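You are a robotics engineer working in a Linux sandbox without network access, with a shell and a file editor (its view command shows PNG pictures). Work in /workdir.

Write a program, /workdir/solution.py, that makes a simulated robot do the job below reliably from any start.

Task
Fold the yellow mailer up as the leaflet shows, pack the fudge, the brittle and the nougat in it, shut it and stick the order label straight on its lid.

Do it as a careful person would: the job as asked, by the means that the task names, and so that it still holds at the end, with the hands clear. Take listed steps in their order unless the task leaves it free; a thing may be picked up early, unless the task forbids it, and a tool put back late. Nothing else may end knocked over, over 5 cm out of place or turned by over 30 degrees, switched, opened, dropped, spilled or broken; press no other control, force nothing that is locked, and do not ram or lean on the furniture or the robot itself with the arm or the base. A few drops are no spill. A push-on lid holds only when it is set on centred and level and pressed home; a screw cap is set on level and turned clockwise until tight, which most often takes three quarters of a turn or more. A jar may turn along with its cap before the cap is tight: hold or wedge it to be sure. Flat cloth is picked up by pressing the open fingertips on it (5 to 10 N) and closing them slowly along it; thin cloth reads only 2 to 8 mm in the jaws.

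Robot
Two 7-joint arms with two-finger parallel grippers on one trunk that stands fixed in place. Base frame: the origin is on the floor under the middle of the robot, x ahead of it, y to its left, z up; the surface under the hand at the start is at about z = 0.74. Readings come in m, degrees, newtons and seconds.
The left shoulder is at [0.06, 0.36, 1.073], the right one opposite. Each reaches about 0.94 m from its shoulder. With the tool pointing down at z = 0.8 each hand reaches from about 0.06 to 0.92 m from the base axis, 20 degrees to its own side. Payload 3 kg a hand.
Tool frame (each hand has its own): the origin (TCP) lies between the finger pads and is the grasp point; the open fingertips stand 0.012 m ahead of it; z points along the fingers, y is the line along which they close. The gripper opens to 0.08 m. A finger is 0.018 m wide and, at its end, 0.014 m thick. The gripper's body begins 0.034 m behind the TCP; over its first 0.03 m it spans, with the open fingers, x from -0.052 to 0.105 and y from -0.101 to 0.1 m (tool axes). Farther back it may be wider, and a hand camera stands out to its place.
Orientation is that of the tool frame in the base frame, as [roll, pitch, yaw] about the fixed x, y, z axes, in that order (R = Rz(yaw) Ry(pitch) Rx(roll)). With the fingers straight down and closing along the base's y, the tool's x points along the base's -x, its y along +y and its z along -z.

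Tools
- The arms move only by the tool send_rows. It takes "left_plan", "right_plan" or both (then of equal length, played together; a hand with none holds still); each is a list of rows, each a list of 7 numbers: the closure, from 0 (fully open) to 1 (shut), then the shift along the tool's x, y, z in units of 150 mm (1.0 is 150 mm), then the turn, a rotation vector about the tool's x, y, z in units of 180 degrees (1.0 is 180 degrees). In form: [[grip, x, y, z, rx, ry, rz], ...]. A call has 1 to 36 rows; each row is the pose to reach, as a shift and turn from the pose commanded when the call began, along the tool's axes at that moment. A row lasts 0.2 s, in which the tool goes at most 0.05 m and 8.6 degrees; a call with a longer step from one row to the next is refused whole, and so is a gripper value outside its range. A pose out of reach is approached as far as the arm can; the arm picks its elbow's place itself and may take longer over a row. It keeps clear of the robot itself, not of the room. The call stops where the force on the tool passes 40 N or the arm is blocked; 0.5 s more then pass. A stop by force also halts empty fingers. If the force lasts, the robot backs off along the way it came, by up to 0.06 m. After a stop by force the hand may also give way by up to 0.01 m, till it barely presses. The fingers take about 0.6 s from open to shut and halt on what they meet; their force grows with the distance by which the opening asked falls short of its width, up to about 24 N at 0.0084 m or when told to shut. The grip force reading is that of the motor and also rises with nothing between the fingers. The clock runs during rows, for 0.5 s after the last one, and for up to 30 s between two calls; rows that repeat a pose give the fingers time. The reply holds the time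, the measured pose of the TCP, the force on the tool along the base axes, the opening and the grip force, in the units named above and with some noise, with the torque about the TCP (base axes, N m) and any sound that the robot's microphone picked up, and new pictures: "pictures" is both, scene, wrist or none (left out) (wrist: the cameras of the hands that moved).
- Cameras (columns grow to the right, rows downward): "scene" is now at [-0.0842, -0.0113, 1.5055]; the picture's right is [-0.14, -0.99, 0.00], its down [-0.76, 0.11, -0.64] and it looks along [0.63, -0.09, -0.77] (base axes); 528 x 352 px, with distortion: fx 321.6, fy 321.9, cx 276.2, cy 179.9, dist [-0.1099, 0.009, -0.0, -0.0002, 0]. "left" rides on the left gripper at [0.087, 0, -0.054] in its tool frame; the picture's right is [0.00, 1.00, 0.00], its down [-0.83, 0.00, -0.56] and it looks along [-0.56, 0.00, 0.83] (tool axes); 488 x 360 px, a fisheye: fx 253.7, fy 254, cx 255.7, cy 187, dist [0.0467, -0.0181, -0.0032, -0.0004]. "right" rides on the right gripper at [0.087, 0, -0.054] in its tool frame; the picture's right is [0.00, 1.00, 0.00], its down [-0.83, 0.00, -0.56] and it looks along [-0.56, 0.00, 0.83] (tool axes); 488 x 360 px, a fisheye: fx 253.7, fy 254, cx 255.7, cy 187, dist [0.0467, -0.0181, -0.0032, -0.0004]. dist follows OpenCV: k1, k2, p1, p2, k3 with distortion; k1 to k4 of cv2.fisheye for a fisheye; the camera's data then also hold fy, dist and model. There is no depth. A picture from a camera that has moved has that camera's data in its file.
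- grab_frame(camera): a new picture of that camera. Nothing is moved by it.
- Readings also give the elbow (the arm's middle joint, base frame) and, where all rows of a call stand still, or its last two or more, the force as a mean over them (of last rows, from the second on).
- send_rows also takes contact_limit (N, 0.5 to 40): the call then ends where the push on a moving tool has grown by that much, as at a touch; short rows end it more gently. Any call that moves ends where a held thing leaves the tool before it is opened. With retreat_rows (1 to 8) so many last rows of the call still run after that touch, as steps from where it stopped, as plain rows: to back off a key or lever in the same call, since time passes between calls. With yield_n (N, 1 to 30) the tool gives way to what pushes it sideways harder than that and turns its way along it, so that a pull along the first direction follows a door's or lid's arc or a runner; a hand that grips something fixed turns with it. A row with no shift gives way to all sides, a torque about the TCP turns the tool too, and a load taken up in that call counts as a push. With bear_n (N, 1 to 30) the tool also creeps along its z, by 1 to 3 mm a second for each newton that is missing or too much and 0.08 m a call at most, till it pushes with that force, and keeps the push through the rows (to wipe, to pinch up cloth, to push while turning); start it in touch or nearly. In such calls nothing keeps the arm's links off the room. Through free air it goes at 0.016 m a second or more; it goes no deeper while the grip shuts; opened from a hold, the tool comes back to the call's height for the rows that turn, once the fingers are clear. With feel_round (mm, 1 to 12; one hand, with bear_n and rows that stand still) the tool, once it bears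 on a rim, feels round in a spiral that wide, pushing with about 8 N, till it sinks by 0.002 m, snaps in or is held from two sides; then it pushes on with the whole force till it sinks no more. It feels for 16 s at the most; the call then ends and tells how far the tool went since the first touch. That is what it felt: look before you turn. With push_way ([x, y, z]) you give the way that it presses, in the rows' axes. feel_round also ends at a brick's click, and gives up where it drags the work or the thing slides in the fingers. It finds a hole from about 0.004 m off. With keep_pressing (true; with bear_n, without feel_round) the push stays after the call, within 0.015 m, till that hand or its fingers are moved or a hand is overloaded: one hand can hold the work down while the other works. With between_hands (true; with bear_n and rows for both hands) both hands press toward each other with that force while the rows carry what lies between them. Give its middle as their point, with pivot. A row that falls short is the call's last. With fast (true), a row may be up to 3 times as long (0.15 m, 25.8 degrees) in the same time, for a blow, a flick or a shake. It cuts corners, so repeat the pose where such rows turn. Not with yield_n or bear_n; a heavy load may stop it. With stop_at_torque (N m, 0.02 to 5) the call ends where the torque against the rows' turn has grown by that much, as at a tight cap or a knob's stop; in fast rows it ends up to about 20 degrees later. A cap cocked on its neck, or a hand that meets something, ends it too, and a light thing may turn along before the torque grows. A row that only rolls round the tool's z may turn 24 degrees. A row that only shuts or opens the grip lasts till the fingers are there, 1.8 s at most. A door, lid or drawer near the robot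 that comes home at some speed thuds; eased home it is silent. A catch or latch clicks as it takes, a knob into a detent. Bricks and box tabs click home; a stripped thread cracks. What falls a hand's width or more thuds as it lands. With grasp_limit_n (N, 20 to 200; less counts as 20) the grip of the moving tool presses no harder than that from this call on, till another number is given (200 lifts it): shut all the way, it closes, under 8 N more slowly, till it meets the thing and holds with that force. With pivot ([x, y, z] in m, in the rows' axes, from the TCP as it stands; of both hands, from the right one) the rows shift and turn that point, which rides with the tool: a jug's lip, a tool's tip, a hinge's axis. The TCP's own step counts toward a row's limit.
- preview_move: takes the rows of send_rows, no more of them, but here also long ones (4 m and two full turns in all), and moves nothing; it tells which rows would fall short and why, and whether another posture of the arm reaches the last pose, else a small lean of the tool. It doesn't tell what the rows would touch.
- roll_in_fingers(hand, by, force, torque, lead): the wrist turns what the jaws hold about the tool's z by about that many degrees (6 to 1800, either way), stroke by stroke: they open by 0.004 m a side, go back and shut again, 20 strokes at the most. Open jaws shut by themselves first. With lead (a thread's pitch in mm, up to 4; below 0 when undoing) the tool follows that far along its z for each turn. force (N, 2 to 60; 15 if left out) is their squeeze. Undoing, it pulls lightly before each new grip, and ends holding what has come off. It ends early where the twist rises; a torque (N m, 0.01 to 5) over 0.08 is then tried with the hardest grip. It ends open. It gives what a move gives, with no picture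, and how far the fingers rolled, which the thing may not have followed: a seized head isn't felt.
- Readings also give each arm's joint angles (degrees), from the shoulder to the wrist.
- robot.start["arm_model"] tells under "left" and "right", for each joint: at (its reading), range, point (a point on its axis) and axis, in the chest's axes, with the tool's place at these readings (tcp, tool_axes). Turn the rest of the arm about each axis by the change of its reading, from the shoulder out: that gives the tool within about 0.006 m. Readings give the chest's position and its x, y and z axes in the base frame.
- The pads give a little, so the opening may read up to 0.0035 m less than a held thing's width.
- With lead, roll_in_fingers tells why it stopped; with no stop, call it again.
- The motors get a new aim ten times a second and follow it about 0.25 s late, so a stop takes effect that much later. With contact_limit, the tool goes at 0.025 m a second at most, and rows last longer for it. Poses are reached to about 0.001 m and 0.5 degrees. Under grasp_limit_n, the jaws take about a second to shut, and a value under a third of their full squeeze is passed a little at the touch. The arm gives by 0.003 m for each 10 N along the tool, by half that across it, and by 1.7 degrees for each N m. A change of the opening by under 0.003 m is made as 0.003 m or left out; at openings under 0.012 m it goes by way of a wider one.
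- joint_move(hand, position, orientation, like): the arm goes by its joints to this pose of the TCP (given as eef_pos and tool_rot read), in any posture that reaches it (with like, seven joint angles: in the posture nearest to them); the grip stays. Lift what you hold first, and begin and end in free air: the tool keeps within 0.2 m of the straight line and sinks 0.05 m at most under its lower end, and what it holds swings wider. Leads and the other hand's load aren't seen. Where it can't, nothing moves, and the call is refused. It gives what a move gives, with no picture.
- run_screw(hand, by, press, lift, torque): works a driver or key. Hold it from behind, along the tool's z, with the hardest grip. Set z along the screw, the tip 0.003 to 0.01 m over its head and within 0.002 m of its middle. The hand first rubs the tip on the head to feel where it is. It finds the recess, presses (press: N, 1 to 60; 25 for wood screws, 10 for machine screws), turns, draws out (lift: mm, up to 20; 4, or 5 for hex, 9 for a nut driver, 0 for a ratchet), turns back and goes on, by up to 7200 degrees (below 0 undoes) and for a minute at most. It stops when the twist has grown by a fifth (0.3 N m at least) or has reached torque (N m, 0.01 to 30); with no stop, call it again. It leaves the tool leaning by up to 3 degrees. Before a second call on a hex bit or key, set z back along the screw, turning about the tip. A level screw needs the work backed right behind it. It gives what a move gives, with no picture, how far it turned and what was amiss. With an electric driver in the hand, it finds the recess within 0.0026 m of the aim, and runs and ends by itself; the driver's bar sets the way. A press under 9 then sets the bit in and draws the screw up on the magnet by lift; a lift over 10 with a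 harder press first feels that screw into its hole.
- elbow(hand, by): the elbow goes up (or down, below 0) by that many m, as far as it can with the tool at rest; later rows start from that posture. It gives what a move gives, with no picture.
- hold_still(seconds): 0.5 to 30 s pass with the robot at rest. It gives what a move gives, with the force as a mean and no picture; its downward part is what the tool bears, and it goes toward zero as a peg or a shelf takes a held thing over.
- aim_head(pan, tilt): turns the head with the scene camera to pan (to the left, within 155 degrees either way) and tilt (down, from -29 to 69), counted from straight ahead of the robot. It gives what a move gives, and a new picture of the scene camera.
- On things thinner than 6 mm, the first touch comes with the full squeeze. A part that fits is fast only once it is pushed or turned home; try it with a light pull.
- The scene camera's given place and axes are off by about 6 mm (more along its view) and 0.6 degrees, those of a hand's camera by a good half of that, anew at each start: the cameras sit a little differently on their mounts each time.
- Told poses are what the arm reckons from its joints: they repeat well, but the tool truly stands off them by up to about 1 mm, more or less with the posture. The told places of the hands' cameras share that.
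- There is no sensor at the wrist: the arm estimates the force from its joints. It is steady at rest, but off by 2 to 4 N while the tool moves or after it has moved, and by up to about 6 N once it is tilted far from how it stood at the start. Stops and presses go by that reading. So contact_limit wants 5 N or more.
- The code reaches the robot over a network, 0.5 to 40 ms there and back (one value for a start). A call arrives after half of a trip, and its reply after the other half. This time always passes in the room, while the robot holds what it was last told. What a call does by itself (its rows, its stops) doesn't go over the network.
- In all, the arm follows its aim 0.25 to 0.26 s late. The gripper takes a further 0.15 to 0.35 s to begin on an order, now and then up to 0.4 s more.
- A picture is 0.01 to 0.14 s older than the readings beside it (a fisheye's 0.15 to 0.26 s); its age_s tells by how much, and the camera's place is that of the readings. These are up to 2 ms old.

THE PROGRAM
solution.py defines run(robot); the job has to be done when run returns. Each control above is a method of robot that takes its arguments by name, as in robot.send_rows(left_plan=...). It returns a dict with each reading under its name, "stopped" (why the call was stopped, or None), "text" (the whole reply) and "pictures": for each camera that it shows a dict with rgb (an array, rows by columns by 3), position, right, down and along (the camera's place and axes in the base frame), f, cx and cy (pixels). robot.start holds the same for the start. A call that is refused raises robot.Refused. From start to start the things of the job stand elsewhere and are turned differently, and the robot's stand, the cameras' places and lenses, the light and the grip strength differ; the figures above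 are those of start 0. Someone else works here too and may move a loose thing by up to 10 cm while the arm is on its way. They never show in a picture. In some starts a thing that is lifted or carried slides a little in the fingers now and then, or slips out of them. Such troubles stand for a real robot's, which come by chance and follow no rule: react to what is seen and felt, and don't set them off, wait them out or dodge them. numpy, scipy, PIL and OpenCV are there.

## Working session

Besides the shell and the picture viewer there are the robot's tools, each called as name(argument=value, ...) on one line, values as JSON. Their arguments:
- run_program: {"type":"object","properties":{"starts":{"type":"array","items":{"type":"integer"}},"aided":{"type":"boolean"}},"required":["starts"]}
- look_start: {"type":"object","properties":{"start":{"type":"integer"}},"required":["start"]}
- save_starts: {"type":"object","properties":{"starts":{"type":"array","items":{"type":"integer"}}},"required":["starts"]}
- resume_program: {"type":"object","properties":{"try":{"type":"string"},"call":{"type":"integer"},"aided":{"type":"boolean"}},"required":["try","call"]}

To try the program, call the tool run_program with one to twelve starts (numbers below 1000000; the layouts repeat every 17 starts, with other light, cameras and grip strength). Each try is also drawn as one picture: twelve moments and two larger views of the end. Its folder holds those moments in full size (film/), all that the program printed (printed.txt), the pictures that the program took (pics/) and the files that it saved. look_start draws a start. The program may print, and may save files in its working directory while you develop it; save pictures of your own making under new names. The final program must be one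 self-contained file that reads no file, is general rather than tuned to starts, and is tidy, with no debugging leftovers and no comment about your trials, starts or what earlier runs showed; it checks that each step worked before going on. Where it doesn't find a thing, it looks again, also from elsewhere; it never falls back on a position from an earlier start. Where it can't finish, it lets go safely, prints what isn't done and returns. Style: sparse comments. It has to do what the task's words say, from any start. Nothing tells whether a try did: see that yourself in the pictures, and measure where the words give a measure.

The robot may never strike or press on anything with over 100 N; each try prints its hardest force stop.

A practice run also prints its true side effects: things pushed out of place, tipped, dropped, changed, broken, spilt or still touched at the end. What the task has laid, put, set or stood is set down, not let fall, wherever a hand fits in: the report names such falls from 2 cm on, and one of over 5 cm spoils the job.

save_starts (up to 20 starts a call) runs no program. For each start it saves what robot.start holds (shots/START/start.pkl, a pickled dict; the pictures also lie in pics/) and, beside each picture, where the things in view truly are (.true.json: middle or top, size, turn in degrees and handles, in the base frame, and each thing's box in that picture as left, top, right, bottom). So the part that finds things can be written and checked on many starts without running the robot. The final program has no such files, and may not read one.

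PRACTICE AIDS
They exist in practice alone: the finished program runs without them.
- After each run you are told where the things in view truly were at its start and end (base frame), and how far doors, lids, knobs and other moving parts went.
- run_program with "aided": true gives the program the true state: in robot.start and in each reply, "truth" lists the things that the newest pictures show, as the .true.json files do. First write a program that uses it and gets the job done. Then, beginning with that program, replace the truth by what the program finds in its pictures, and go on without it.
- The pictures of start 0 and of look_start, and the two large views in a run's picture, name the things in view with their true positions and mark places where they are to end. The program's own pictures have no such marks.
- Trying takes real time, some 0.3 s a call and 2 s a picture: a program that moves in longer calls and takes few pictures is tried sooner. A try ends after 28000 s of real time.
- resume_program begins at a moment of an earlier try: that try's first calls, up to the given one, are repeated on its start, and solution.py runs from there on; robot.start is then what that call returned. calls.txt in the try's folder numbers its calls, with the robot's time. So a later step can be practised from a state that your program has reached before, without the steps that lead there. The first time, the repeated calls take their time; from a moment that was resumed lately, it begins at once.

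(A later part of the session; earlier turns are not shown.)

run_program(starts=[18,25,30,32,33,38,39,41,44,45,46,48], aided=true)

```text
start 18: the program ran to its end; ended at 1058 s after 723 calls; force stops 11, the hardest at 40 N; side effects: none; picture: runs/074_start18/film.png
truly, at the start (base frame, m): yellow mailer middle [0.448, 0.045, 0.741], turned -98.0 degrees; fudge middle [0.524, 0.357, 0.748], turned -118.0 degrees; yellow mailer inside top [0.452, 0.044, 0.743], turned -98.0 degrees; brittle middle [0.658, 0.246, 0.748], turned -119.0 degrees; nougat middle [0.367, 0.327, 0.748], turned 128.0 degrees; order label middle [0.411, -0.335, 0.815], turned -90.0 degrees; yellow mailer right back ear middle [0.519, -0.087, 0.741], turned to 0.0 degrees (shut 90.0, open 0.0); yellow mailer right outer wall middle [0.431, -0.082, 0.741], turned to -0.0 degrees (shut 90.0, open 0.0); yellow mailer right wall top middle [0.427, -0.115, 0.741], turned to 0.0 degrees (shut 90.0, open 0.0); yellow mailer back wall middle [0.536, 0.033, 0.741], turned to -0.0 degrees (shut 90.0, open 0.0); yellow mailer right inner wall middle [0.423, -0.147, 0.741], turned to 0.0 degrees (shut 90.0, open 0.0); yellow mailer left inner wall middle [0.474, 0.236, 0.741], turned to 0.0 degrees (shut 90.0, open 0.0); yellow mailer right lid wing middle [0.609, -0.087, 0.741], turned to 0.0 degrees (shut 90.0, open 0.0); yellow mailer right front ear middle [0.346, -0.063, 0.741], turned to -0.0 degrees (shut 90.0, open 0.0); yellow mailer left wall top middle [0.47, 0.204, 0.741], turned to 0.0 degrees (shut 90.0, open 0.0); yellow mailer lid middle [0.622, 0.021, 0.741], turned to -0.0 degrees (shut 90.0, open 0.0)
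truly, at the end (base frame, m): order label middle [0.563, 0.005, 0.8], turned -90.0 degrees; label feeder middle [0.454, -0.335, 0.777], turned -90.0 degrees
truly, parts that move: yellow mailer right back ear turns from 90 (shut) to 0 (open) degrees: 0 at the start, -50.7 to 128.9 on the way, 89.5 at the end; yellow mailer right outer wall turns from 90 (shut) to 0 (open) degrees: -0 at the start, -0 to 90.5 on the way, 89.5 at the end; yellow mailer right wall top turns from 90 (shut) to 0 (open) degrees: 0 at the start, -0.1 to 98.1 on the way, 91.5 at the end; yellow mailer back wall turns from 90 (shut) to 0 (open) degrees: -0 at the start, -0 to 153.8 on the way, 90.8 at the end; yellow mailer right inner wall turns from 90 (shut) to 0 (open) degrees: 0 at the start, 0 to 111.7 on the way, 87.8 at the end; yellow mailer left inner wall turns from 90 (shut) to 0 (open) degrees: 0 at the start, 0 to 112.3 on the way, 88.2 at the end; yellow mailer right lid wing turns from 90 (shut) to 0 (open) degrees: 0 at the start, -0.2 to 158.3 on the way, 91.6 at the end; yellow mailer right front ear turns from 90 (shut) to 0 (open) degrees: -0 at the start, -52.4 to 143 on the way, 89.5 at the end

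start 25: the program ran to its end; ended at 1004 s after 677 calls; force stops 4, the hardest at 40 N; side effects: none; picture: runs/074_start25/film.png
truly, at the start (base frame, m): yellow mailer middle [0.556, 0.114, 0.741], turned 174.0 degrees; fudge middle [0.411, 0.294, 0.748], turned 172.0 degrees; yellow mailer inside top [0.556, 0.11, 0.743], turned 174.0 degrees; brittle middle [0.407, 0.403, 0.748], turned -26.0 degrees; nougat middle [0.603, 0.367, 0.748], turned -37.0 degrees; order label middle [0.624, -0.232, 0.815], turned -113.0 degrees; yellow mailer back wall middle [0.546, 0.025, 0.741], turned to -0.0 degrees (shut 90.0, open 0.0); yellow mailer lid middle [0.537, -0.061, 0.741], turned to -0.0 degrees (shut 90.0, open 0.0); yellow mailer right back ear middle [0.426, 0.04, 0.741], turned to 0.0 degrees (shut 90.0, open 0.0); yellow mailer right lid wing middle [0.429, -0.05, 0.741], turned to 0.0 degrees (shut 90.0, open 0.0); yellow mailer tuck flap middle [0.528, -0.144, 0.741], turned to -0.0 degrees (shut 90.0, open 0.0); yellow mailer left lid wing middle [0.645, -0.074, 0.741], turned to 0.0 degrees (shut 90.0, open 0.0); yellow mailer right outer wall middle [0.429, 0.127, 0.741], turned to -0.0 degrees (shut 90.0, open 0.0); yellow mailer left back ear middle [0.667, 0.014, 0.741], turned to 0.0 degrees (shut 90.0, open 0.0); yellow mailer right front ear middle [0.445, 0.213, 0.741], turned to -0.0 degrees (shut 90.0, open 0.0); yellow mailer right wall top middle [0.396, 0.131, 0.741], turned to 0.0 degrees (shut 90.0, open 0.0)
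truly, at the end (base frame, m): order label middle [0.54, 0.071, 0.8], turned -91.0 degrees; yellow mailer left wall top middle [0.54, 0.191, 0.8], turned to 92.1 degrees (shut 90.0, open 0.0); yellow mailer left outer wall middle [0.54, 0.194, 0.771], turned to 89.5 degrees (shut 90.0, open 0.0); yellow mailer left inner wall middle [0.54, 0.187, 0.771], turned to 87.2 degrees (shut 90.0, open 0.0); yellow mailer left lid wing middle [0.54, 0.182, 0.776], turned to 91.5 degrees (shut 90.0, open 0.0); label feeder middle [0.664, -0.249, 0.777], turned -113.0 degrees
truly, parts that move: yellow mailer back wall turns from 90 (shut) to 0 (open) degrees: -0 at the start, -0 to 151.5 on the way, 90.8 at the end; yellow mailer lid turns from 90 (shut) to 0 (open) degrees: -0 at the start, -28 to 91.5 on the way, 91.5 at the end; yellow mailer right back ear turns from 90 (shut) to 0 (open) degrees: 0 at the start, -42.1 to 126.3 on the way, 89.5 at the end; yellow mailer right lid wing turns from 90 (shut) to 0 (open) degrees: 0 at the start, 0 to 157.6 on the way, 90.6 at the end; yellow mailer tuck flap turns from 90 (shut) to 0 (open) degrees: -0 at the start, -1.4 to 111.1 on the way, 88 at the end; yellow mailer left lid wing turns from 90 (shut) to 0 (open) degrees: 0 at the start, 0 to 158.5 on the way, 91.5 at the end; yellow mailer right outer wall turns from 90 (shut) to 0 (open) degrees: -0 at the start, -0 to 90.5 on the way, 89.5 at the end; yellow mailer left back ear turns from 90 (shut) to 0 (open) degrees: 0 at the start, -42.1 to 136 on the way, 89.5 at the end

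start 30: the program ran to its end; ended at 1231 s after 815 calls; force stops 16, the hardest at 40 N; side effects: none; picture: runs/074_start30/film.png
truly, at the start (base frame, m): yellow mailer middle [0.513, -0.006, 0.741], turned -80.0 degrees; fudge middle [0.341, 0.352, 0.748], turned -143.0 degrees; yellow mailer inside top [0.517, -0.006, 0.743], turned -80.0 degrees; brittle middle [0.438, 0.277, 0.748], turned 96.0 degrees; nougat middle [0.618, 0.278, 0.748], turned 159.0 degrees; order label middle [0.352, -0.399, 0.815], turned -67.0 degrees; yellow mailer right outer wall middle [0.534, -0.132, 0.741], turned to -0.0 degrees (shut 90.0, open 0.0); yellow mailer right back ear middle [0.619, -0.111, 0.741], turned to 0.0 degrees (shut 90.0, open 0.0); yellow mailer right wall top middle [0.54, -0.165, 0.741], turned to 0.0 degrees (shut 90.0, open 0.0); yellow mailer left inner wall middle [0.48, 0.184, 0.741], turned to 0.0 degrees (shut 90.0, open 0.0); yellow mailer right inner wall middle [0.546, -0.197, 0.741], turned to 0.0 degrees (shut 90.0, open 0.0); yellow mailer back wall middle [0.6, 0.009, 0.741], turned to -0.0 degrees (shut 90.0, open 0.0); yellow mailer right front ear middle [0.447, -0.14, 0.741], turned to -0.0 degrees (shut 90.0, open 0.0); leaflet middle [0.803, 0.344, 0.873], turned -89.0 degrees; yellow mailer right lid wing middle [0.705, -0.083, 0.741], turned to 0.0 degrees (shut 90.0, open 0.0); yellow mailer left wall top middle [0.485, 0.152, 0.741], turned to 0.0 degrees (shut 90.0, open 0.0)
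truly, at the end (base frame, m): order label middle [0.541, -0.055, 0.8], turned -85.0 degrees; label feeder middle [0.391, -0.382, 0.777], turned -67.0 degrees; yellow mailer right wall top middle [0.546, -0.126, 0.801], turned to 90.1 degrees (shut 90.0, open 0.0)
truly, parts that move: yellow mailer right outer wall turns from 90 (shut) to 0 (open) degrees: -0 at the start, -0 to 90.5 on the way, 89.5 at the end; yellow mailer right back ear turns from 90 (shut) to 0 (open) degrees: 0 at the start, -47.9 to 129.6 on the way, 89.5 at the end; yellow mailer right wall top turns from 90 (shut) to 0 (open) degrees: 0 at the start, 0 to 98.1 on the way, 90.1 at the end; yellow mailer left inner wall turns from 90 (shut) to 0 (open) degrees: 0 at the start, 0 to 108.7 on the way, 89.9 at the end; yellow mailer right inner wall turns from 90 (shut) to 0 (open) degrees: 0 at the start, 0 to 109.6 on the way, 89.2 at the end; yellow mailer back wall turns from 90 (shut) to 0 (open) degrees: -0 at the start, -0 to 153.1 on the way, 90.8 at the end; yellow mailer right front ear turns from 90 (shut) to 0 (open) degrees: -0 at the start, -62.2 to 146.8 on the way, 89.5 at the end; yellow mailer right lid wing turns from 90 (shut) to 0 (open) degrees: 0 at the start, 0 to 158 on the way, 91 at the end

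start 32: the program ran to its end; ended at 1048 s after 693 calls; force stops 5, the hardest at 40 N; side effects: none; picture: runs/074_start32/film.png
truly, at the start (base frame, m): yellow mailer middle [0.508, -0.095, 0.741], turned 21.0 degrees; fudge middle [0.407, 0.266, 0.748], turned -147.0 degrees; yellow mailer inside top [0.506, -0.091, 0.743], turned 21.0 degrees; brittle middle [0.647, 0.191, 0.748], turned -97.0 degrees; nougat middle [0.67, 0.103, 0.748], turned -178.0 degrees; order label middle [0.586, -0.423, 0.815], turned -99.0 degrees; yellow mailer right lid wing middle [0.545, 0.109, 0.741], turned to 0.0 degrees (shut 90.0, open 0.0); yellow mailer tuck flap middle [0.413, 0.146, 0.741], turned to -0.0 degrees (shut 90.0, open 0.0); yellow mailer lid middle [0.444, 0.068, 0.741], turned to -0.0 degrees (shut 90.0, open 0.0); yellow mailer right back ear middle [0.589, 0.03, 0.741], turned to 0.0 degrees (shut 90.0, open 0.0); yellow mailer back wall middle [0.476, -0.013, 0.741], turned to -0.0 degrees (shut 90.0, open 0.0); label feeder middle [0.629, -0.43, 0.777], turned -99.0 degrees; yellow mailer front wall middle [0.54, -0.177, 0.741], turned to 0.0 degrees (shut 90.0, open 0.0); yellow mailer right front ear middle [0.653, -0.132, 0.741], turned to -0.0 degrees (shut 90.0, open 0.0); yellow mailer left lid wing middle [0.342, 0.03, 0.741], turned to 0.0 degrees (shut 90.0, open 0.0); yellow mailer right outer wall middle [0.627, -0.048, 0.741], turned to -0.0 degrees (shut 90.0, open 0.0)
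truly, at the end (base frame, m): order label middle [0.538, 0.007, 0.8], turned -88.0 degrees; label feeder middle [0.629, -0.43, 0.777], turned -99.0 degrees; yellow mailer left wall top middle [0.534, 0.126, 0.8], turned to 90.5 degrees (shut 90.0, open 0.0)
truly, parts that move: yellow mailer right lid wing turns from 90 (shut) to 0 (open) degrees: 0 at the start, -0.2 to 158.2 on the way, 90.3 at the end; yellow mailer tuck flap turns from 90 (shut) to 0 (open) degrees: -0 at the start, -1.6 to 110.5 on the way, 88 at the end; yellow mailer lid turns from 90 (shut) to 0 (open) degrees: -0 at the start, -28 to 91.5 on the way, 91.5 at the end; yellow mailer right back ear turns from 90 (shut) to 0 (open) degrees: 0 at the start, -45 to 127.6 on the way, 89.5 at the end; yellow mailer back wall turns from 90 (shut) to 0 (open) degrees: -0 at the start, -0 to 152.3 on the way, 90.8 at the end; yellow mailer front wall turns from 90 (shut) to 0 (open) degrees: 0 at the start, 0 to 155.6 on the way, 89.4 at the end; yellow mailer right front ear turns from 90 (shut) to 0 (open) degrees: -0 at the start, -61.2 to 144.3 on the way, 89.5 at the end; yellow mailer left lid wing turns from 90 (shut) to 0 (open) degrees: 0 at the start, 0 to 156 on the way, 90.3 at the end

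start 33: the program ran to its end; ended at 1101 s after 743 calls; force stops 3, the hardest at 40 N; side effects: none; picture: runs/074_start33/film.png
truly, at the start (base frame, m): yellow mailer middle [0.526, -0.074, 0.741], turned -32.0 degrees; fudge middle [0.608, 0.236, 0.748], turned 21.0 degrees; yellow mailer inside top [0.528, -0.071, 0.743], turned -32.0 degrees; brittle middle [0.72, 0.244, 0.748], turned 122.0 degrees; nougat middle [0.488, 0.343, 0.748], turned -16.0 degrees; order label middle [0.619, -0.331, 0.815], turned -86.0 degrees; yellow mailer front wall middle [0.479, -0.149, 0.741], turned to 0.0 degrees (shut 90.0, open 0.0); yellow mailer right front ear middle [0.582, -0.212, 0.741], turned to -0.0 degrees (shut 90.0, open 0.0); yellow mailer left front ear middle [0.377, -0.084, 0.741], turned to -0.0 degrees (shut 90.0, open 0.0); yellow mailer right outer wall middle [0.634, -0.142, 0.741], turned to -0.0 degrees (shut 90.0, open 0.0); yellow mailer tuck flap middle [0.663, 0.145, 0.741], turned to -0.0 degrees (shut 90.0, open 0.0); yellow mailer left lid wing middle [0.528, 0.133, 0.741], turned to 0.0 degrees (shut 90.0, open 0.0); label feeder middle [0.662, -0.328, 0.777], turned -86.0 degrees; yellow mailer right wall top middle [0.662, -0.16, 0.741], turned to 0.0 degrees (shut 90.0, open 0.0); yellow mailer left outer wall middle [0.417, -0.006, 0.741], turned to -0.0 degrees (shut 90.0, open 0.0); yellow mailer right inner wall middle [0.69, -0.177, 0.741], turned to 0.0 degrees (shut 90.0, open 0.0)
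truly, at the end (base frame, m): order label middle [0.558, 0.02, 0.8], turned -84.0 degrees; label feeder middle [0.662, -0.328, 0.777], turned -86.0 degrees; yellow mailer left wall top middle [0.546, 0.139, 0.8], turned to 92.1 degrees (shut 90.0, open 0.0)
truly, parts that move: yellow mailer front wall turns from 90 (shut) to 0 (open) degrees: 0 at the start, 0 to 155 on the way, 89.4 at the end; yellow mailer right front ear turns from 90 (shut) to 0 (open) degrees: -0 at the start, -58.9 to 144.6 on the way, 89.5 at the end; yellow mailer left front ear turns from 90 (shut) to 0 (open) degrees: -0 at the start, -58.9 to 144.1 on the way, 89.5 at the end; yellow mailer right outer wall turns from 90 (shut) to 0 (open) degrees: -0 at the start, -0 to 90.5 on the way, 89.5 at the end; yellow mailer tuck flap turns from 90 (shut) to 0 (open) degrees: -0 at the start, -1.7 to 109.4 on the way, 88 at the end; yellow mailer left lid wing turns from 90 (shut) to 0 (open) degrees: 0 at the start, 0 to 155.6 on the way, 89 at the end; yellow mailer right wall top turns from 90 (shut) to 0 (open) degrees: 0 at the start, 0 to 89 on the way, 86.5 at the end; yellow mailer left outer wall turns from 90 (shut) to 0 (open) degrees: -0 at the start, -0.1 to 90.4 on the way, 89.5 at the end

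start 38: the program ran to its end; ended at 1142 s after 775 calls; force stops 7, the hardest at 40 N; side effects: none; picture: runs/074_start38/film.png
truly, at the start (base frame, m): yellow mailer middle [0.574, 0.106, 0.741], turned -108.0 degrees; fudge middle [0.719, 0.424, 0.748], turned 169.0 degrees; yellow mailer inside top [0.578, 0.104, 0.743], turned -108.0 degrees; brittle middle [0.425, 0.297, 0.748], turned -116.0 degrees; nougat middle [0.564, 0.4, 0.748], turned 142.0 degrees; order label middle [0.695, -0.242, 0.815], turned -107.0 degrees; yellow mailer right back ear middle [0.619, -0.037, 0.741], turned to 0.0 degrees (shut 90.0, open 0.0); yellow mailer right lid wing middle [0.708, -0.053, 0.741], turned to 0.0 degrees (shut 90.0, open 0.0); yellow mailer back wall middle [0.658, 0.078, 0.741], turned to -0.0 degrees (shut 90.0, open 0.0); yellow mailer lid middle [0.741, 0.051, 0.741], turned to -0.0 degrees (shut 90.0, open 0.0); yellow mailer right outer wall middle [0.534, -0.016, 0.741], turned to -0.0 degrees (shut 90.0, open 0.0); yellow mailer right wall top middle [0.524, -0.047, 0.741], turned to 0.0 degrees (shut 90.0, open 0.0); yellow mailer left front ear middle [0.529, 0.248, 0.741], turned to -0.0 degrees (shut 90.0, open 0.0); yellow mailer right inner wall middle [0.514, -0.078, 0.741], turned to 0.0 degrees (shut 90.0, open 0.0); yellow mailer left inner wall middle [0.634, 0.289, 0.741], turned to 0.0 degrees (shut 90.0, open 0.0); yellow mailer tuck flap middle [0.82, 0.025, 0.741], turned to -0.0 degrees (shut 90.0, open 0.0)
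truly, at the end (base frame, m): order label middle [0.727, -0.26, 0.816], turned -85.0 degrees; yellow mailer left wall top middle [0.541, 0.136, 0.801], turned to 89.4 degrees (shut 90.0, open 0.0)
truly, parts that move: yellow mailer right back ear turns from 90 (shut) to 0 (open) degrees: 0 at the start, -43.2 to 128.8 on the way, 89.5 at the end; yellow mailer right lid wing turns from 90 (shut) to 0 (open) degrees: 0 at the start, -0.3 to 157.7 on the way, 90.7 at the end; yellow mailer back wall turns from 90 (shut) to 0 (open) degrees: -0 at the start, -0 to 151.8 on the way, 91 at the end; yellow mailer lid turns from 90 (shut) to 0 (open) degrees: -0 at the start, -28.1 to 91.3 on the way, 91.3 at the end; yellow mailer right outer wall turns from 90 (shut) to 0 (open) degrees: -0 at the start, -0 to 90.5 on the way, 89.5 at the end; yellow mailer right wall top turns from 90 (shut) to 0 (open) degrees: 0 at the start, -0.1 to 92.7 on the way, 89.2 at the end; yellow mailer left front ear turns from 90 (shut) to 0 (open) degrees: -0 at the start, -59.9 to 142.9 on the way, 89.5 at the end; yellow mailer right inner wall turns from 90 (shut) to 0 (open) degrees: 0 at the start, 0 to 111.8 on the way, 90.1 at the end
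Not done (the label was not seen on the lid): stick the label on

start 39: the program ran to its end; ended at 1035 s after 715 calls; force stops 5, the hardest at 40 N; side effects: none; picture: runs/074_start39/film.png
truly, at the start (base frame, m): yellow mailer middle [0.553, -0.051, 0.741], turned -121.0 degrees; fudge middle [0.465, 0.278, 0.748], turned 129.0 degrees; yellow mailer inside top [0.556, -0.053, 0.743], turned -121.0 degrees; brittle middle [0.669, 0.245, 0.748], turned 178.0 degrees; nougat middle [0.722, 0.14, 0.748], turned -38.0 degrees; order label middle [0.581, -0.374, 0.815], turned -67.0 degrees; label feeder middle [0.621, -0.357, 0.777], turned -67.0 degrees; yellow mailer right back ear middle [0.564, -0.2, 0.741], turned to 0.0 degrees (shut 90.0, open 0.0); yellow mailer right lid wing middle [0.647, -0.236, 0.741], turned to 0.0 degrees (shut 90.0, open 0.0); yellow mailer right inner wall middle [0.452, -0.216, 0.741], turned to 0.0 degrees (shut 90.0, open 0.0); yellow mailer right wall top middle [0.469, -0.189, 0.741], turned to 0.0 degrees (shut 90.0, open 0.0); yellow mailer right outer wall middle [0.486, -0.161, 0.741], turned to -0.0 degrees (shut 90.0, open 0.0); yellow mailer lid middle [0.703, -0.142, 0.741], turned to -0.0 degrees (shut 90.0, open 0.0); yellow mailer back wall middle [0.629, -0.097, 0.741], turned to -0.0 degrees (shut 90.0, open 0.0); yellow mailer left front ear middle [0.541, 0.098, 0.741], turned to -0.0 degrees (shut 90.0, open 0.0); yellow mailer tuck flap middle [0.774, -0.186, 0.741], turned to -0.0 degrees (shut 90.0, open 0.0)
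truly, at the end (base frame, m): order label middle [0.559, 0.014, 0.8], turned -86.0 degrees; label feeder middle [0.621, -0.357, 0.777], turned -67.0 degrees; yellow mailer left wall top middle [0.551, 0.133, 0.8], turned to 93.3 degrees (shut 90.0, open 0.0)
truly, parts that move: yellow mailer right back ear turns from 90 (shut) to 0 (open) degrees: 0 at the start, -40.4 to 127.2 on the way, 89.5 at the end; yellow mailer right lid wing turns from 90 (shut) to 0 (open) degrees: 0 at the start, 0 to 157.4 on the way, 89.7 at the end; yellow mailer right inner wall turns from 90 (shut) to 0 (open) degrees: 0 at the start, 0 to 113.7 on the way, 93 at the end; yellow mailer right wall top turns from 90 (shut) to 0 (open) degrees: 0 at the start, -0.2 to 88.6 on the way, 86.2 at the end; yellow mailer right outer wall turns from 90 (shut) to 0 (open) degrees: -0 at the start, -0 to 90.5 on the way, 89.5 at the end; yellow mailer lid turns from 90 (shut) to 0 (open) degrees: -0 at the start, -28.5 to 91.5 on the way, 91.5 at the end; yellow mailer back wall turns from 90 (shut) to 0 (open) degrees: -0 at the start, -0 to 151 on the way, 90.8 at the end; yellow mailer left front ear turns from 90 (shut) to 0 (open) degrees: -0 at the start, -60.6 to 145 on the way, 89.5 at the end

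start 41: the program ran to its end; ended at 968 s after 635 calls; force stops 0; side effects: none; picture: runs/074_start41/film.png
truly, at the start (base frame, m): yellow mailer middle [0.574, -0.169, 0.741], turned 21.0 degrees; fudge middle [0.637, 0.288, 0.748], turned 57.0 degrees; yellow mailer inside top [0.572, -0.165, 0.743], turned 21.0 degrees; brittle middle [0.532, 0.251, 0.748], turned -60.0 degrees; nougat middle [0.494, 0.144, 0.748], turned 41.0 degrees; order label middle [0.634, -0.478, 0.815], turned -111.0 degrees; yellow mailer tuck flap middle [0.48, 0.072, 0.741], turned to -0.0 degrees (shut 90.0, open 0.0); yellow mailer front wall middle [0.606, -0.251, 0.741], turned to 0.0 degrees (shut 90.0, open 0.0); yellow mailer right lid wing middle [0.611, 0.035, 0.741], turned to 0.0 degrees (shut 90.0, open 0.0); yellow mailer lid middle [0.51, -0.005, 0.741], turned to -0.0 degrees (shut 90.0, open 0.0); yellow mailer left front ear middle [0.493, -0.294, 0.741], turned to -0.0 degrees (shut 90.0, open 0.0); yellow mailer right front ear middle [0.718, -0.206, 0.741], turned to -0.0 degrees (shut 90.0, open 0.0); yellow mailer left outer wall middle [0.455, -0.215, 0.741], turned to -0.0 degrees (shut 90.0, open 0.0); yellow mailer right outer wall middle [0.693, -0.122, 0.741], turned to -0.0 degrees (shut 90.0, open 0.0); yellow mailer left wall top middle [0.424, -0.227, 0.741], turned to -0.0 degrees (shut 90.0, open 0.0); yellow mailer left lid wing middle [0.409, -0.044, 0.741], turned to 0.0 degrees (shut 90.0, open 0.0)
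truly, at the end (base frame, m): order label middle [0.567, -0.058, 0.8], turned -86.0 degrees; label feeder middle [0.674, -0.494, 0.777], turned -111.0 degrees
truly, parts that move: yellow mailer tuck flap turns from 90 (shut) to 0 (open) degrees: -0 at the start, -2.5 to 110.5 on the way, 88 at the end; yellow mailer front wall turns from 90 (shut) to 0 (open) degrees: 0 at the start, 0 to 155.2 on the way, 89.4 at the end; yellow mailer right lid wing turns from 90 (shut) to 0 (open) degrees: 0 at the start, 0 to 157.7 on the way, 90.6 at the end; yellow mailer lid turns from 90 (shut) to 0 (open) degrees: -0 at the start, -27.7 to 91.5 on the way, 91.5 at the end; yellow mailer left front ear turns from 90 (shut) to 0 (open) degrees: -0 at the start, -59.7 to 146 on the way, 89.5 at the end; yellow mailer right front ear turns from 90 (shut) to 0 (open) degrees: -0 at the start, -59.7 to 146.2 on the way, 89.5 at the end; yellow mailer left outer wall turns from 90 (shut) to 0 (open) degrees: -0 at the start, -0 to 90.4 on the way, 89.5 at the end; yellow mailer right outer wall turns from 90 (shut) to 0 (open) degrees: -0 at the start, -0 to 90.5 on the way, 89.5 at the end

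start 44: the program ran to its end; ended at 1090 s after 736 calls; force stops 8, the hardest at 40 N; side effects: none; picture: runs/074_start44/film.png
truly, at the start (base frame, m): yellow mailer middle [0.602, -0.124, 0.741], turned -116.0 degrees; fudge middle [0.742, 0.16, 0.748], turned -169.0 degrees; yellow mailer inside top [0.606, -0.126, 0.743], turned -116.0 degrees; brittle middle [0.523, 0.164, 0.748], turned 145.0 degrees; nougat middle [0.525, 0.255, 0.748], turned 105.0 degrees; order label middle [0.646, -0.436, 0.815], turned -65.0 degrees; yellow mailer right front ear middle [0.471, -0.195, 0.741], turned to -0.0 degrees (shut 90.0, open 0.0); yellow mailer right outer wall middle [0.546, -0.239, 0.741], turned to -0.0 degrees (shut 90.0, open 0.0); yellow mailer right wall top middle [0.531, -0.269, 0.741], turned to 0.0 degrees (shut 90.0, open 0.0); yellow mailer right inner wall middle [0.517, -0.298, 0.741], turned to 0.0 degrees (shut 90.0, open 0.0); yellow mailer front wall middle [0.523, -0.086, 0.741], turned to 0.0 degrees (shut 90.0, open 0.0); yellow mailer right back ear middle [0.627, -0.271, 0.741], turned to 0.0 degrees (shut 90.0, open 0.0); yellow mailer back wall middle [0.682, -0.163, 0.741], turned to -0.0 degrees (shut 90.0, open 0.0); yellow mailer right lid wing middle [0.713, -0.3, 0.741], turned to 0.0 degrees (shut 90.0, open 0.0); label feeder middle [0.685, -0.418, 0.777], turned -65.0 degrees; yellow mailer left front ear middle [0.577, 0.023, 0.741], turned to -0.0 degrees (shut 90.0, open 0.0)
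truly, at the end (base frame, m): order label middle [0.572, -0.021, 0.8], turned -90.0 degrees; label feeder middle [0.685, -0.418, 0.777], turned -65.0 degrees
truly, parts that move: yellow mailer right front ear turns from 90 (shut) to 0 (open) degrees: -0 at the start, -57.9 to 145 on the way, 89.5 at the end; yellow mailer right outer wall turns from 90 (shut) to 0 (open) degrees: -0 at the start, -0 to 90.5 on the way, 89.5 at the end; yellow mailer right wall top turns from 90 (shut) to 0 (open) degrees: 0 at the start, 0 to 91.5 on the way, 90 at the end; yellow mailer right inner wall turns from 90 (shut) to 0 (open) degrees: 0 at the start, 0 to 118.1 on the way, 89.3 at the end; yellow mailer front wall turns from 90 (shut) to 0 (open) degrees: 0 at the start, 0 to 154.6 on the way, 89.4 at the end; yellow mailer right back ear turns from 90 (shut) to 0 (open) degrees: 0 at the start, -34.7 to 128.8 on the way, 89.5 at the end; yellow mailer back wall turns from 90 (shut) to 0 (open) degrees: -0 at the start, -0 to 149.7 on the way, 90.8 at the end; yellow mailer right lid wing turns from 90 (shut) to 0 (open) degrees: 0 at the start, -0.3 to 157.6 on the way, 90.5 at the end

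start 45: the program ran to its end; ended at 994 s after 664 calls; force stops 2, the hardest at 40 N; side effects: none; picture: runs/074_start45/film.png
truly, at the start (base frame, m): yellow mailer middle [0.596, -0.115, 0.741], turned 56.0 degrees; fudge middle [0.453, 0.298, 0.748], turned -141.0 degrees; yellow mailer inside top [0.593, -0.113, 0.743], turned 56.0 degrees; brittle middle [0.794, 0.308, 0.748], turned 82.0 degrees; nougat middle [0.703, 0.177, 0.748], turned 159.0 degrees; order label middle [0.65, -0.382, 0.815], turned -55.0 degrees; label feeder middle [0.685, -0.357, 0.777], turned -55.0 degrees; yellow mailer left front ear middle [0.6, -0.264, 0.741], turned to -0.0 degrees (shut 90.0, open 0.0); yellow mailer front wall middle [0.669, -0.165, 0.741], turned to 0.0 degrees (shut 90.0, open 0.0); yellow mailer left outer wall middle [0.524, -0.22, 0.741], turned to -0.0 degrees (shut 90.0, open 0.0); yellow mailer left wall top middle [0.506, -0.248, 0.741], turned to 0.0 degrees (shut 90.0, open 0.0); yellow mailer left inner wall middle [0.487, -0.274, 0.741], turned to 0.0 degrees (shut 90.0, open 0.0); yellow mailer left back ear middle [0.456, -0.166, 0.741], turned to 0.0 degrees (shut 90.0, open 0.0); yellow mailer right lid wing middle [0.512, 0.075, 0.741], turned to 0.0 degrees (shut 90.0, open 0.0); yellow mailer back wall middle [0.523, -0.065, 0.741], turned to -0.0 degrees (shut 90.0, open 0.0); yellow mailer right front ear middle [0.736, -0.064, 0.741], turned to -0.0 degrees (shut 90.0, open 0.0)
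truly, at the end (base frame, m): order label middle [0.547, -0.003, 0.8], turned -90.0 degrees; label feeder middle [0.685, -0.357, 0.777], turned -55.0 degrees
truly, parts that move: yellow mailer left front ear turns from 90 (shut) to 0 (open) degrees: -0 at the start, -60.5 to 143.9 on the way, 89.5 at the end; yellow mailer front wall turns from 90 (shut) to 0 (open) degrees: 0 at the start, 0 to 155.4 on the way, 89.4 at the end; yellow mailer left outer wall turns from 90 (shut) to 0 (open) degrees: -0 at the start, -0 to 90.4 on the way, 89.5 at the end; yellow mailer left wall top turns from 90 (shut) to 0 (open) degrees: 0 at the start, -0.1 to 98.3 on the way, 92.1 at the end; yellow mailer left inner wall turns from 90 (shut) to 0 (open) degrees: 0 at the start, 0 to 108.8 on the way, 87.2 at the end; yellow mailer left back ear turns from 90 (shut) to 0 (open) degrees: 0 at the start, -39.6 to 136.9 on the way, 89.5 at the end; yellow mailer right lid wing turns from 90 (shut) to 0 (open) degrees: 0 at the start, -0.3 to 158.1 on the way, 91 at the end; yellow mailer back wall turns from 90 (shut) to 0 (open) degrees: -0 at the start, -0 to 150.8 on the way, 90.8 at the end

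start 46: the program ran to its end; ended at 930 s after 614 calls; force stops 0; side effects: none; picture: runs/074_start46/film.png
truly, at the start (base frame, m): yellow mailer middle [0.667, -0.107, 0.741], turned 29.0 degrees; fudge middle [0.415, 0.31, 0.748], turned 67.0 degrees; yellow mailer inside top [0.665, -0.103, 0.743], turned 29.0 degrees; brittle middle [0.59, 0.259, 0.748], turned -151.0 degrees; nougat middle [0.722, 0.172, 0.748], turned -19.0 degrees; order label middle [0.686, -0.4, 0.815], turned -57.0 degrees; yellow mailer tuck flap middle [0.542, 0.12, 0.741], turned to -0.0 degrees (shut 90.0, open 0.0); yellow mailer lid middle [0.582, 0.047, 0.741], turned to -0.0 degrees (shut 90.0, open 0.0); yellow mailer left lid wing middle [0.487, -0.005, 0.741], turned to 0.0 degrees (shut 90.0, open 0.0); yellow mailer right lid wing middle [0.677, 0.1, 0.741], turned to 0.0 degrees (shut 90.0, open 0.0); yellow mailer left front ear middle [0.604, -0.242, 0.741], turned to -0.0 degrees (shut 90.0, open 0.0); yellow mailer left wall top middle [0.527, -0.185, 0.741], turned to 0.0 degrees (shut 90.0, open 0.0); yellow mailer left inner wall middle [0.498, -0.2, 0.741], turned to 0.0 degrees (shut 90.0, open 0.0); yellow mailer left outer wall middle [0.555, -0.169, 0.741], turned to -0.0 degrees (shut 90.0, open 0.0); label feeder middle [0.722, -0.376, 0.777], turned -57.0 degrees; yellow mailer back wall middle [0.624, -0.029, 0.741], turned to -0.0 degrees (shut 90.0, open 0.0)
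truly, at the end (base frame, m): order label middle [0.562, -0.027, 0.8], turned -88.0 degrees; label feeder middle [0.722, -0.376, 0.777], turned -57.0 degrees
truly, parts that move: yellow mailer tuck flap turns from 90 (shut) to 0 (open) degrees: -0 at the start, -1.1 to 110.6 on the way, 88 at the end; yellow mailer lid turns from 90 (shut) to 0 (open) degrees: -0 at the start, -28.6 to 91.5 on the way, 91.5 at the end; yellow mailer left lid wing turns from 90 (shut) to 0 (open) degrees: 0 at the start, 0 to 157.9 on the way, 91.5 at the end; yellow mailer right lid wing turns from 90 (shut) to 0 (open) degrees: 0 at the start, 0 to 157 on the way, 90.7 at the end; yellow mailer left front ear turns from 90 (shut) to 0 (open) degrees: -0 at the start, -60.2 to 142.6 on the way, 89.5 at the end; yellow mailer left wall top turns from 90 (shut) to 0 (open) degrees: 0 at the start, -0.1 to 98.8 on the way, 90.8 at the end; yellow mailer left inner wall turns from 90 (shut) to 0 (open) degrees: 0 at the start, 0 to 109.5 on the way, 88.5 at the end; yellow mailer left outer wall turns from 90 (shut) to 0 (open) degrees: -0 at the start, -0 to 90.4 on the way, 89.5 at the end

start 48: the program ran to its end; ended at 1074 s after 727 calls; force stops 6, the hardest at 40 N; side effects: none; picture: runs/074_start48/film.png
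truly, at the start (base frame, m): yellow mailer middle [0.534, 0.005, 0.741], turned -74.0 degrees; fudge middle [0.683, 0.345, 0.748], turned 5.0 degrees; yellow mailer inside top [0.538, 0.006, 0.743], turned -74.0 degrees; brittle middle [0.585, 0.244, 0.748], turned -4.0 degrees; nougat middle [0.494, 0.308, 0.748], turned -106.0 degrees; order label middle [0.578, -0.385, 0.815], turned -61.0 degrees; yellow mailer right front ear middle [0.483, -0.136, 0.741], turned to -0.0 degrees (shut 90.0, open 0.0); yellow mailer right wall top middle [0.578, -0.15, 0.741], turned to 0.0 degrees (shut 90.0, open 0.0); yellow mailer right outer wall middle [0.569, -0.118, 0.741], turned to -0.0 degrees (shut 90.0, open 0.0); yellow mailer right inner wall middle [0.587, -0.181, 0.741], turned to 0.0 degrees (shut 90.0, open 0.0); yellow mailer right back ear middle [0.651, -0.088, 0.741], turned to 0.0 degrees (shut 90.0, open 0.0); yellow mailer front wall middle [0.449, -0.019, 0.741], turned to 0.0 degrees (shut 90.0, open 0.0); label feeder middle [0.615, -0.364, 0.777], turned -61.0 degrees; yellow mailer back wall middle [0.619, 0.029, 0.741], turned to -0.0 degrees (shut 90.0, open 0.0); yellow mailer left inner wall middle [0.481, 0.191, 0.741], turned to 0.0 degrees (shut 90.0, open 0.0); yellow mailer right lid wing middle [0.733, -0.052, 0.741], turned to 0.0 degrees (shut 90.0, open 0.0)
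truly, at the end (base frame, m): order label middle [0.558, -0.013, 0.8], turned -91.0 degrees; label feeder middle [0.615, -0.364, 0.777], turned -61.0 degrees
truly, parts that move: yellow mailer right front ear turns from 90 (shut) to 0 (open) degrees: -0 at the start, -57.3 to 144.1 on the way, 89.5 at the end; yellow mailer right wall top turns from 90 (shut) to 0 (open) degrees: 0 at the start, 0 to 88.6 on the way, 86.3 at the end; yellow mailer right outer wall turns from 90 (shut) to 0 (open) degrees: -0 at the start, -0 to 90.5 on the way, 89.5 at the end; yellow mailer right inner wall turns from 90 (shut) to 0 (open) degrees: 0 at the start, 0 to 113.7 on the way, 93 at the end; yellow mailer right back ear turns from 90 (shut) to 0 (open) degrees: 0 at the start, -45.4 to 128.1 on the way, 89.5 at the end; yellow mailer front wall turns from 90 (shut) to 0 (open) degrees: 0 at the start, 0 to 154.5 on the way, 89.4 at the end; yellow mailer back wall turns from 90 (shut) to 0 (open) degrees: -0 at the start, -0 to 152.4 on the way, 90.8 at the end; yellow mailer left inner wall turns from 90 (shut) to 0 (open) degrees: 0 at the start, 0 to 114 on the way, 87.4 at the end
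```

```bash
cd /workdir; ls; wc -l src/*.py; RUN=074 P=1 ./lg 38 | tail -60
```

```text
__pycache__
dev
fk
lf
lg
mk
pics
runs
shots
solution.py
src
start0
v
  227 src/a_motion.py
  239 src/b_vision.py
  116 src/b_vthings.py
  261 src/c_fold.py
  197 src/d_lid.py
  101 src/e_plan.py
  296 src/f_job.py
  246 src/g_steps.py
 1683 total
gripped 815.0  <544,40 y-88 t0>  L[-252,-64,19] F[1.2,-0.5,0.2] g37.6/9
in 822.6 l=-5 <544,40 y-88 t0>  L[-43,-3.2,25] F[2.5,-0.6,-0.9] g37.6/10
count 2.01
packed brittle [-42,-5.5,11] -90 0
look#46 call 570 t=828.5 share=0.99 [-1.5,0.9,-0.2]
sweet#47 nougat [-1.1,-0.2,0.0]
gripped 843.5 l=-5 <544,40 y-88 t0>  L[-482,-75,19] F[0.9,-2.0,1.5] g38.0/10
in 851.1 l=-5 <544,40 y-88 t0>  L[-1.5,-2.7,33] F[-0.1,-1.1,-0.3] g38.0/10
count 3.02
packed nougat [-1.1,-4.0,11] -90 0
#### pack the sweets done, call 591, t=855.4,
look#49 call 598 t=862.8 share=0.98 [-2.2,1.4,-0.3]
== pinch_side(1,) 862.8 l=-5 <544,40 y-88 t0>  R[93,-56,112] F[-0.3,-2.3,0.6] g49.8/0 l[20,-4,-10,134,-1,50,-79] r[12,18,20,136,-43,19,69]
== turn_wing(-1, -5, 1) 872.2 l=-5 <544,43 y-88 t0>  L[-191,72,220] F[0.2,-1.0,-1.1] g70.0/0 R[95,-35,48] F[2.5,-3.0,8.5] g9.6/38 l[-31,12,40,126,23,42,-96] r[18,30,12,129,-53,15,76]
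pinched 875.6  <545,43 y-89 t0>  L[-121,62,150] F[2.1,-4.5,2.1] g3.0/38 R[96,-34,47] F[-0.1,-1.5,7.6] g9.6/38
turned 879.8 llw=100 <545,43 y-88 t0>  L[-81,26,151] F[-2.9,0.2,0.2] g2.6/38 R[96,-35,47] F[0.5,-2.1,9.2] g9.6/38
== squeeze_wing(-1,) 894.0 llw=56 l=-2 <544,43 y-88 t0>  L[-180,74,174] F[2.5,-1.0,-0.2] g55.8/0 R[95,-35,47] F[0.9,-1.9,8.9] g9.6/38 l[-49,35,51,123,53,50,-133] r[18,30,12,129,-53,15,77]
beside 895.1 llw=56 <544,43 y-88 t0>  L[-134,74,124] F[1.9,-1.3,0.8] g55.8/0 R[95,-35,47] F[2.4,-6.2,14] g9.6/38
squeezed 900.3 llw=157 <545,41 y-89 t0>  L[-73,52,125] F[-0.3,-1.4,-1.4] g15.5/1 R[95,-35,47] F[3.3,-2.9,6.7] g9.6/37
look#50 call 623 t=910.6 share=0.96 [-2.3,-0.2,-0.4] l=-3/-5 llw=89
look#51 call 632 t=924.2 share=0.98 [0.3,0.4,-0.3] rwt=96/89
== pinch_side(-1,) 924.2 l=-5 <544,42 y-88 t0>  L[-98,-56,112] F[2.8,-1.6,-0.6] g50.2/0 l[5,12,18,146,-43,14,66] r[3,-1,17,130,0,51,-70]
== turn_wing(1, -4, 0) 931.8 l=-5 <544,41 y-88 t0>  L[-95,-35,48] F[2.2,-2.2,6.1] g9.6/38 R[192,69,219] F[0.9,0.5,1.7] g70.0/0 l[13,25,8,138,-59,9,79] r[-9,16,27,120,23,42,-92]
pinched 935.0  <545,41 y-88 t0>  L[-95,-36,48] F[2.3,-2.4,6.2] g9.6/38 R[121,63,150] F[0.7,-0.3,1.1] g2.6/38
turned 939.1 rlw=100 <544,40 y-88 t0>  L[-96,-35,48] F[1.0,-3.7,7.5] g9.6/38 R[80,25,151] F[0.8,-0.8,1.1] g2.6/38
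== squeeze_wing(1,) 953.6 rlw=56 l=-2 <545,41 y-88 t0>  L[-96,-36,48] F[1.4,-0.5,8.4] g9.6/38 R[180,71,174] F[0.1,2.6,1.8] g55.8/0 l[13,25,8,138,-59,9,79] r[-33,35,44,118,59,49,-133]
beside 954.8 rlw=56 <545,41 y-88 t0>  L[-95,-36,48] F[2.8,-0.3,4.6] g9.6/38 R[136,71,124] F[1.7,1.8,2.0] g55.8/0
squeezed 960.0 rlw=158 <545,42 y-88 t0>  L[-95,-36,47] F[-0.6,-0.8,6.1] g9.6/38 R[72,51,124] F[4.2,2.1,0.9] g15.5/2
look#52 call 657 t=970.3 share=0.99 [-1.2,-0.1,0.3] l=-4/-5 rlw=89
== bend_flap(1, -4, -1) 973.1 l=-5 <544,42 y-88 t0>  L[-95,-35,47] F[0.6,-1.8,7.4] g9.6/38 l[13,25,7,138,-59,9,79] r[5,32,33,89,-14,70,-52]
pinched 976.2 l=-5 <544,42 y-88 t0>  L[-95,-35,47] F[-0.3,-2.6,5.1] g9.6/38 R[48,73,217] F[-0.2,-0.7,1.7] g2.6/37
bent 979.5 tf=109 l=-27 bw=86 <545,41 y-88 t0>  L[-96,-36,47] F[1.8,-1.8,5.4] g9.6/38 R[46,82,167] F[1.0,-1.2,11] g2.6/38
look#53 call 669 t=989.9 share=0.99 [-1.4,0.2,0.1] l=-10/-12 tf=62
== shut_lid(1, -11) 994.5 tf=62 l=-12 <544,41 y-88 t0>  L[-96,-36,47] F[1.0,-0.8,8.8] g9.6/38 l[13,25,7,138,-59,9,79] r[20,42,18,70,-5,80,-56]
span 1000.7 tf=110 <544,41 y-88 t0>  L[-96,-36,47] F[-0.2,-3.3,6.0] g9.6/38 R[19,52,169] F[0.2,0.6,4.3] g34.0/1
l70 1009.7 tf=104 l=69 <550,41 y-88 t0>  L[-206,-103,162] F[0.5,-2.5,0.8] g38.6/0 R[18,-50,92] F[1.4,-1.1,3.8] g34.0/1
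open 1011.6 tf=103 l=69 <543,40 y-89 t0>  L[-205,-99,162] F[0.3,-2.4,0.3] g38.6/0 R[18,-58,100] F[1.4,0.8,3.8] g70.0/0
l88 1013.5 tf=94 l=86 <543,40 y-89 t0>  L[-205,-99,162] F[0.2,-2.3,0.3] g38.6/0 R[18,-63,76] F[1.2,0.1,5.2] g70.0/0
home 1015.5  <543,40 y-89 t0>  L[-205,-99,162] F[0.2,-2.2,0.2] g38.6/0 R[18,-63,67] F[0.8,-2.2,7.7] g70.0/0
look#54 call 689 t=1025.5 share=0.99 [-1.7,-0.3,-0.1] l=121/91 tf=99
#### shut the mailer done, call 689, t=1025.5,
look#55 call 694 t=1029.5 share=0.98 [-1.3,-0.0,0.0]
label#56 share=0.95 [-0.8,0.3,0.5] [285,147,-18]
look#57 call 706 t=1042.3 share=0.99 [2.5,0.0,-0.8]
== <lambda>() 1042.3  <543,40 y-89 t0>  R[283,96,149] F[0.8,0.4,1.5] g31.7/0 l[1,-33,-20,155,-13,57,-9] r[6,19,5,127,25,21,76]
at label 1045.8  <543,40 y-89 t0>  R[287,112,85] F[1.5,0.1,1.6] g31.7/0
STOP stopped in row 5 (right hand): the force on the tool passed its limit at 40 N off 5 1047.1  <543,40 y-89 t0>  R[288,114,94] F[1.5,1.0,1.1] g0.3/20 l[1,-33,-20,155,-13,57,-9] r[-37,40,44
BLOCKED stopped in row 5 (right hand): the force on the tool passed its limit at 40 N
STOP stopped in row 9 (right hand): the force on the tool passed its limit at 40 N off 15 1049.4  <543,40 y-89 t0>  R[318,140,102] F[2.8,1.1,2.7] g22.1/0 l[1,-33,-20,155,-13,57,-9] r[-38,41,
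look#58 call 721 t=1071.2 share=0.98 [-0.8,0.1,-0.2]
label#59 share=0.29 [-12,-8.4,159] [292,170,163]
label#60 share=0.28 [-12,-8.7,159] [292,170,163]
look#61 call 739 t=1092.5 share=0.97 [-1.6,0.0,-0.1]
label#62 share=0.29 [-12,-8.4,159] [293,170,163]
label#63 share=0.28 [-13,-8.4,159] [292,170,163]
look#64 call 757 t=1112.3 share=0.99 [-2.0,-0.0,-0.0]
label#65 share=0.30 [-13,-8.6,158] [293,169,162]
label#66 share=0.27 [-13,-8.4,158] [293,170,162]
Traceback (most recent call last):
<run_path>.Failed: the label was not seen on the lid
```

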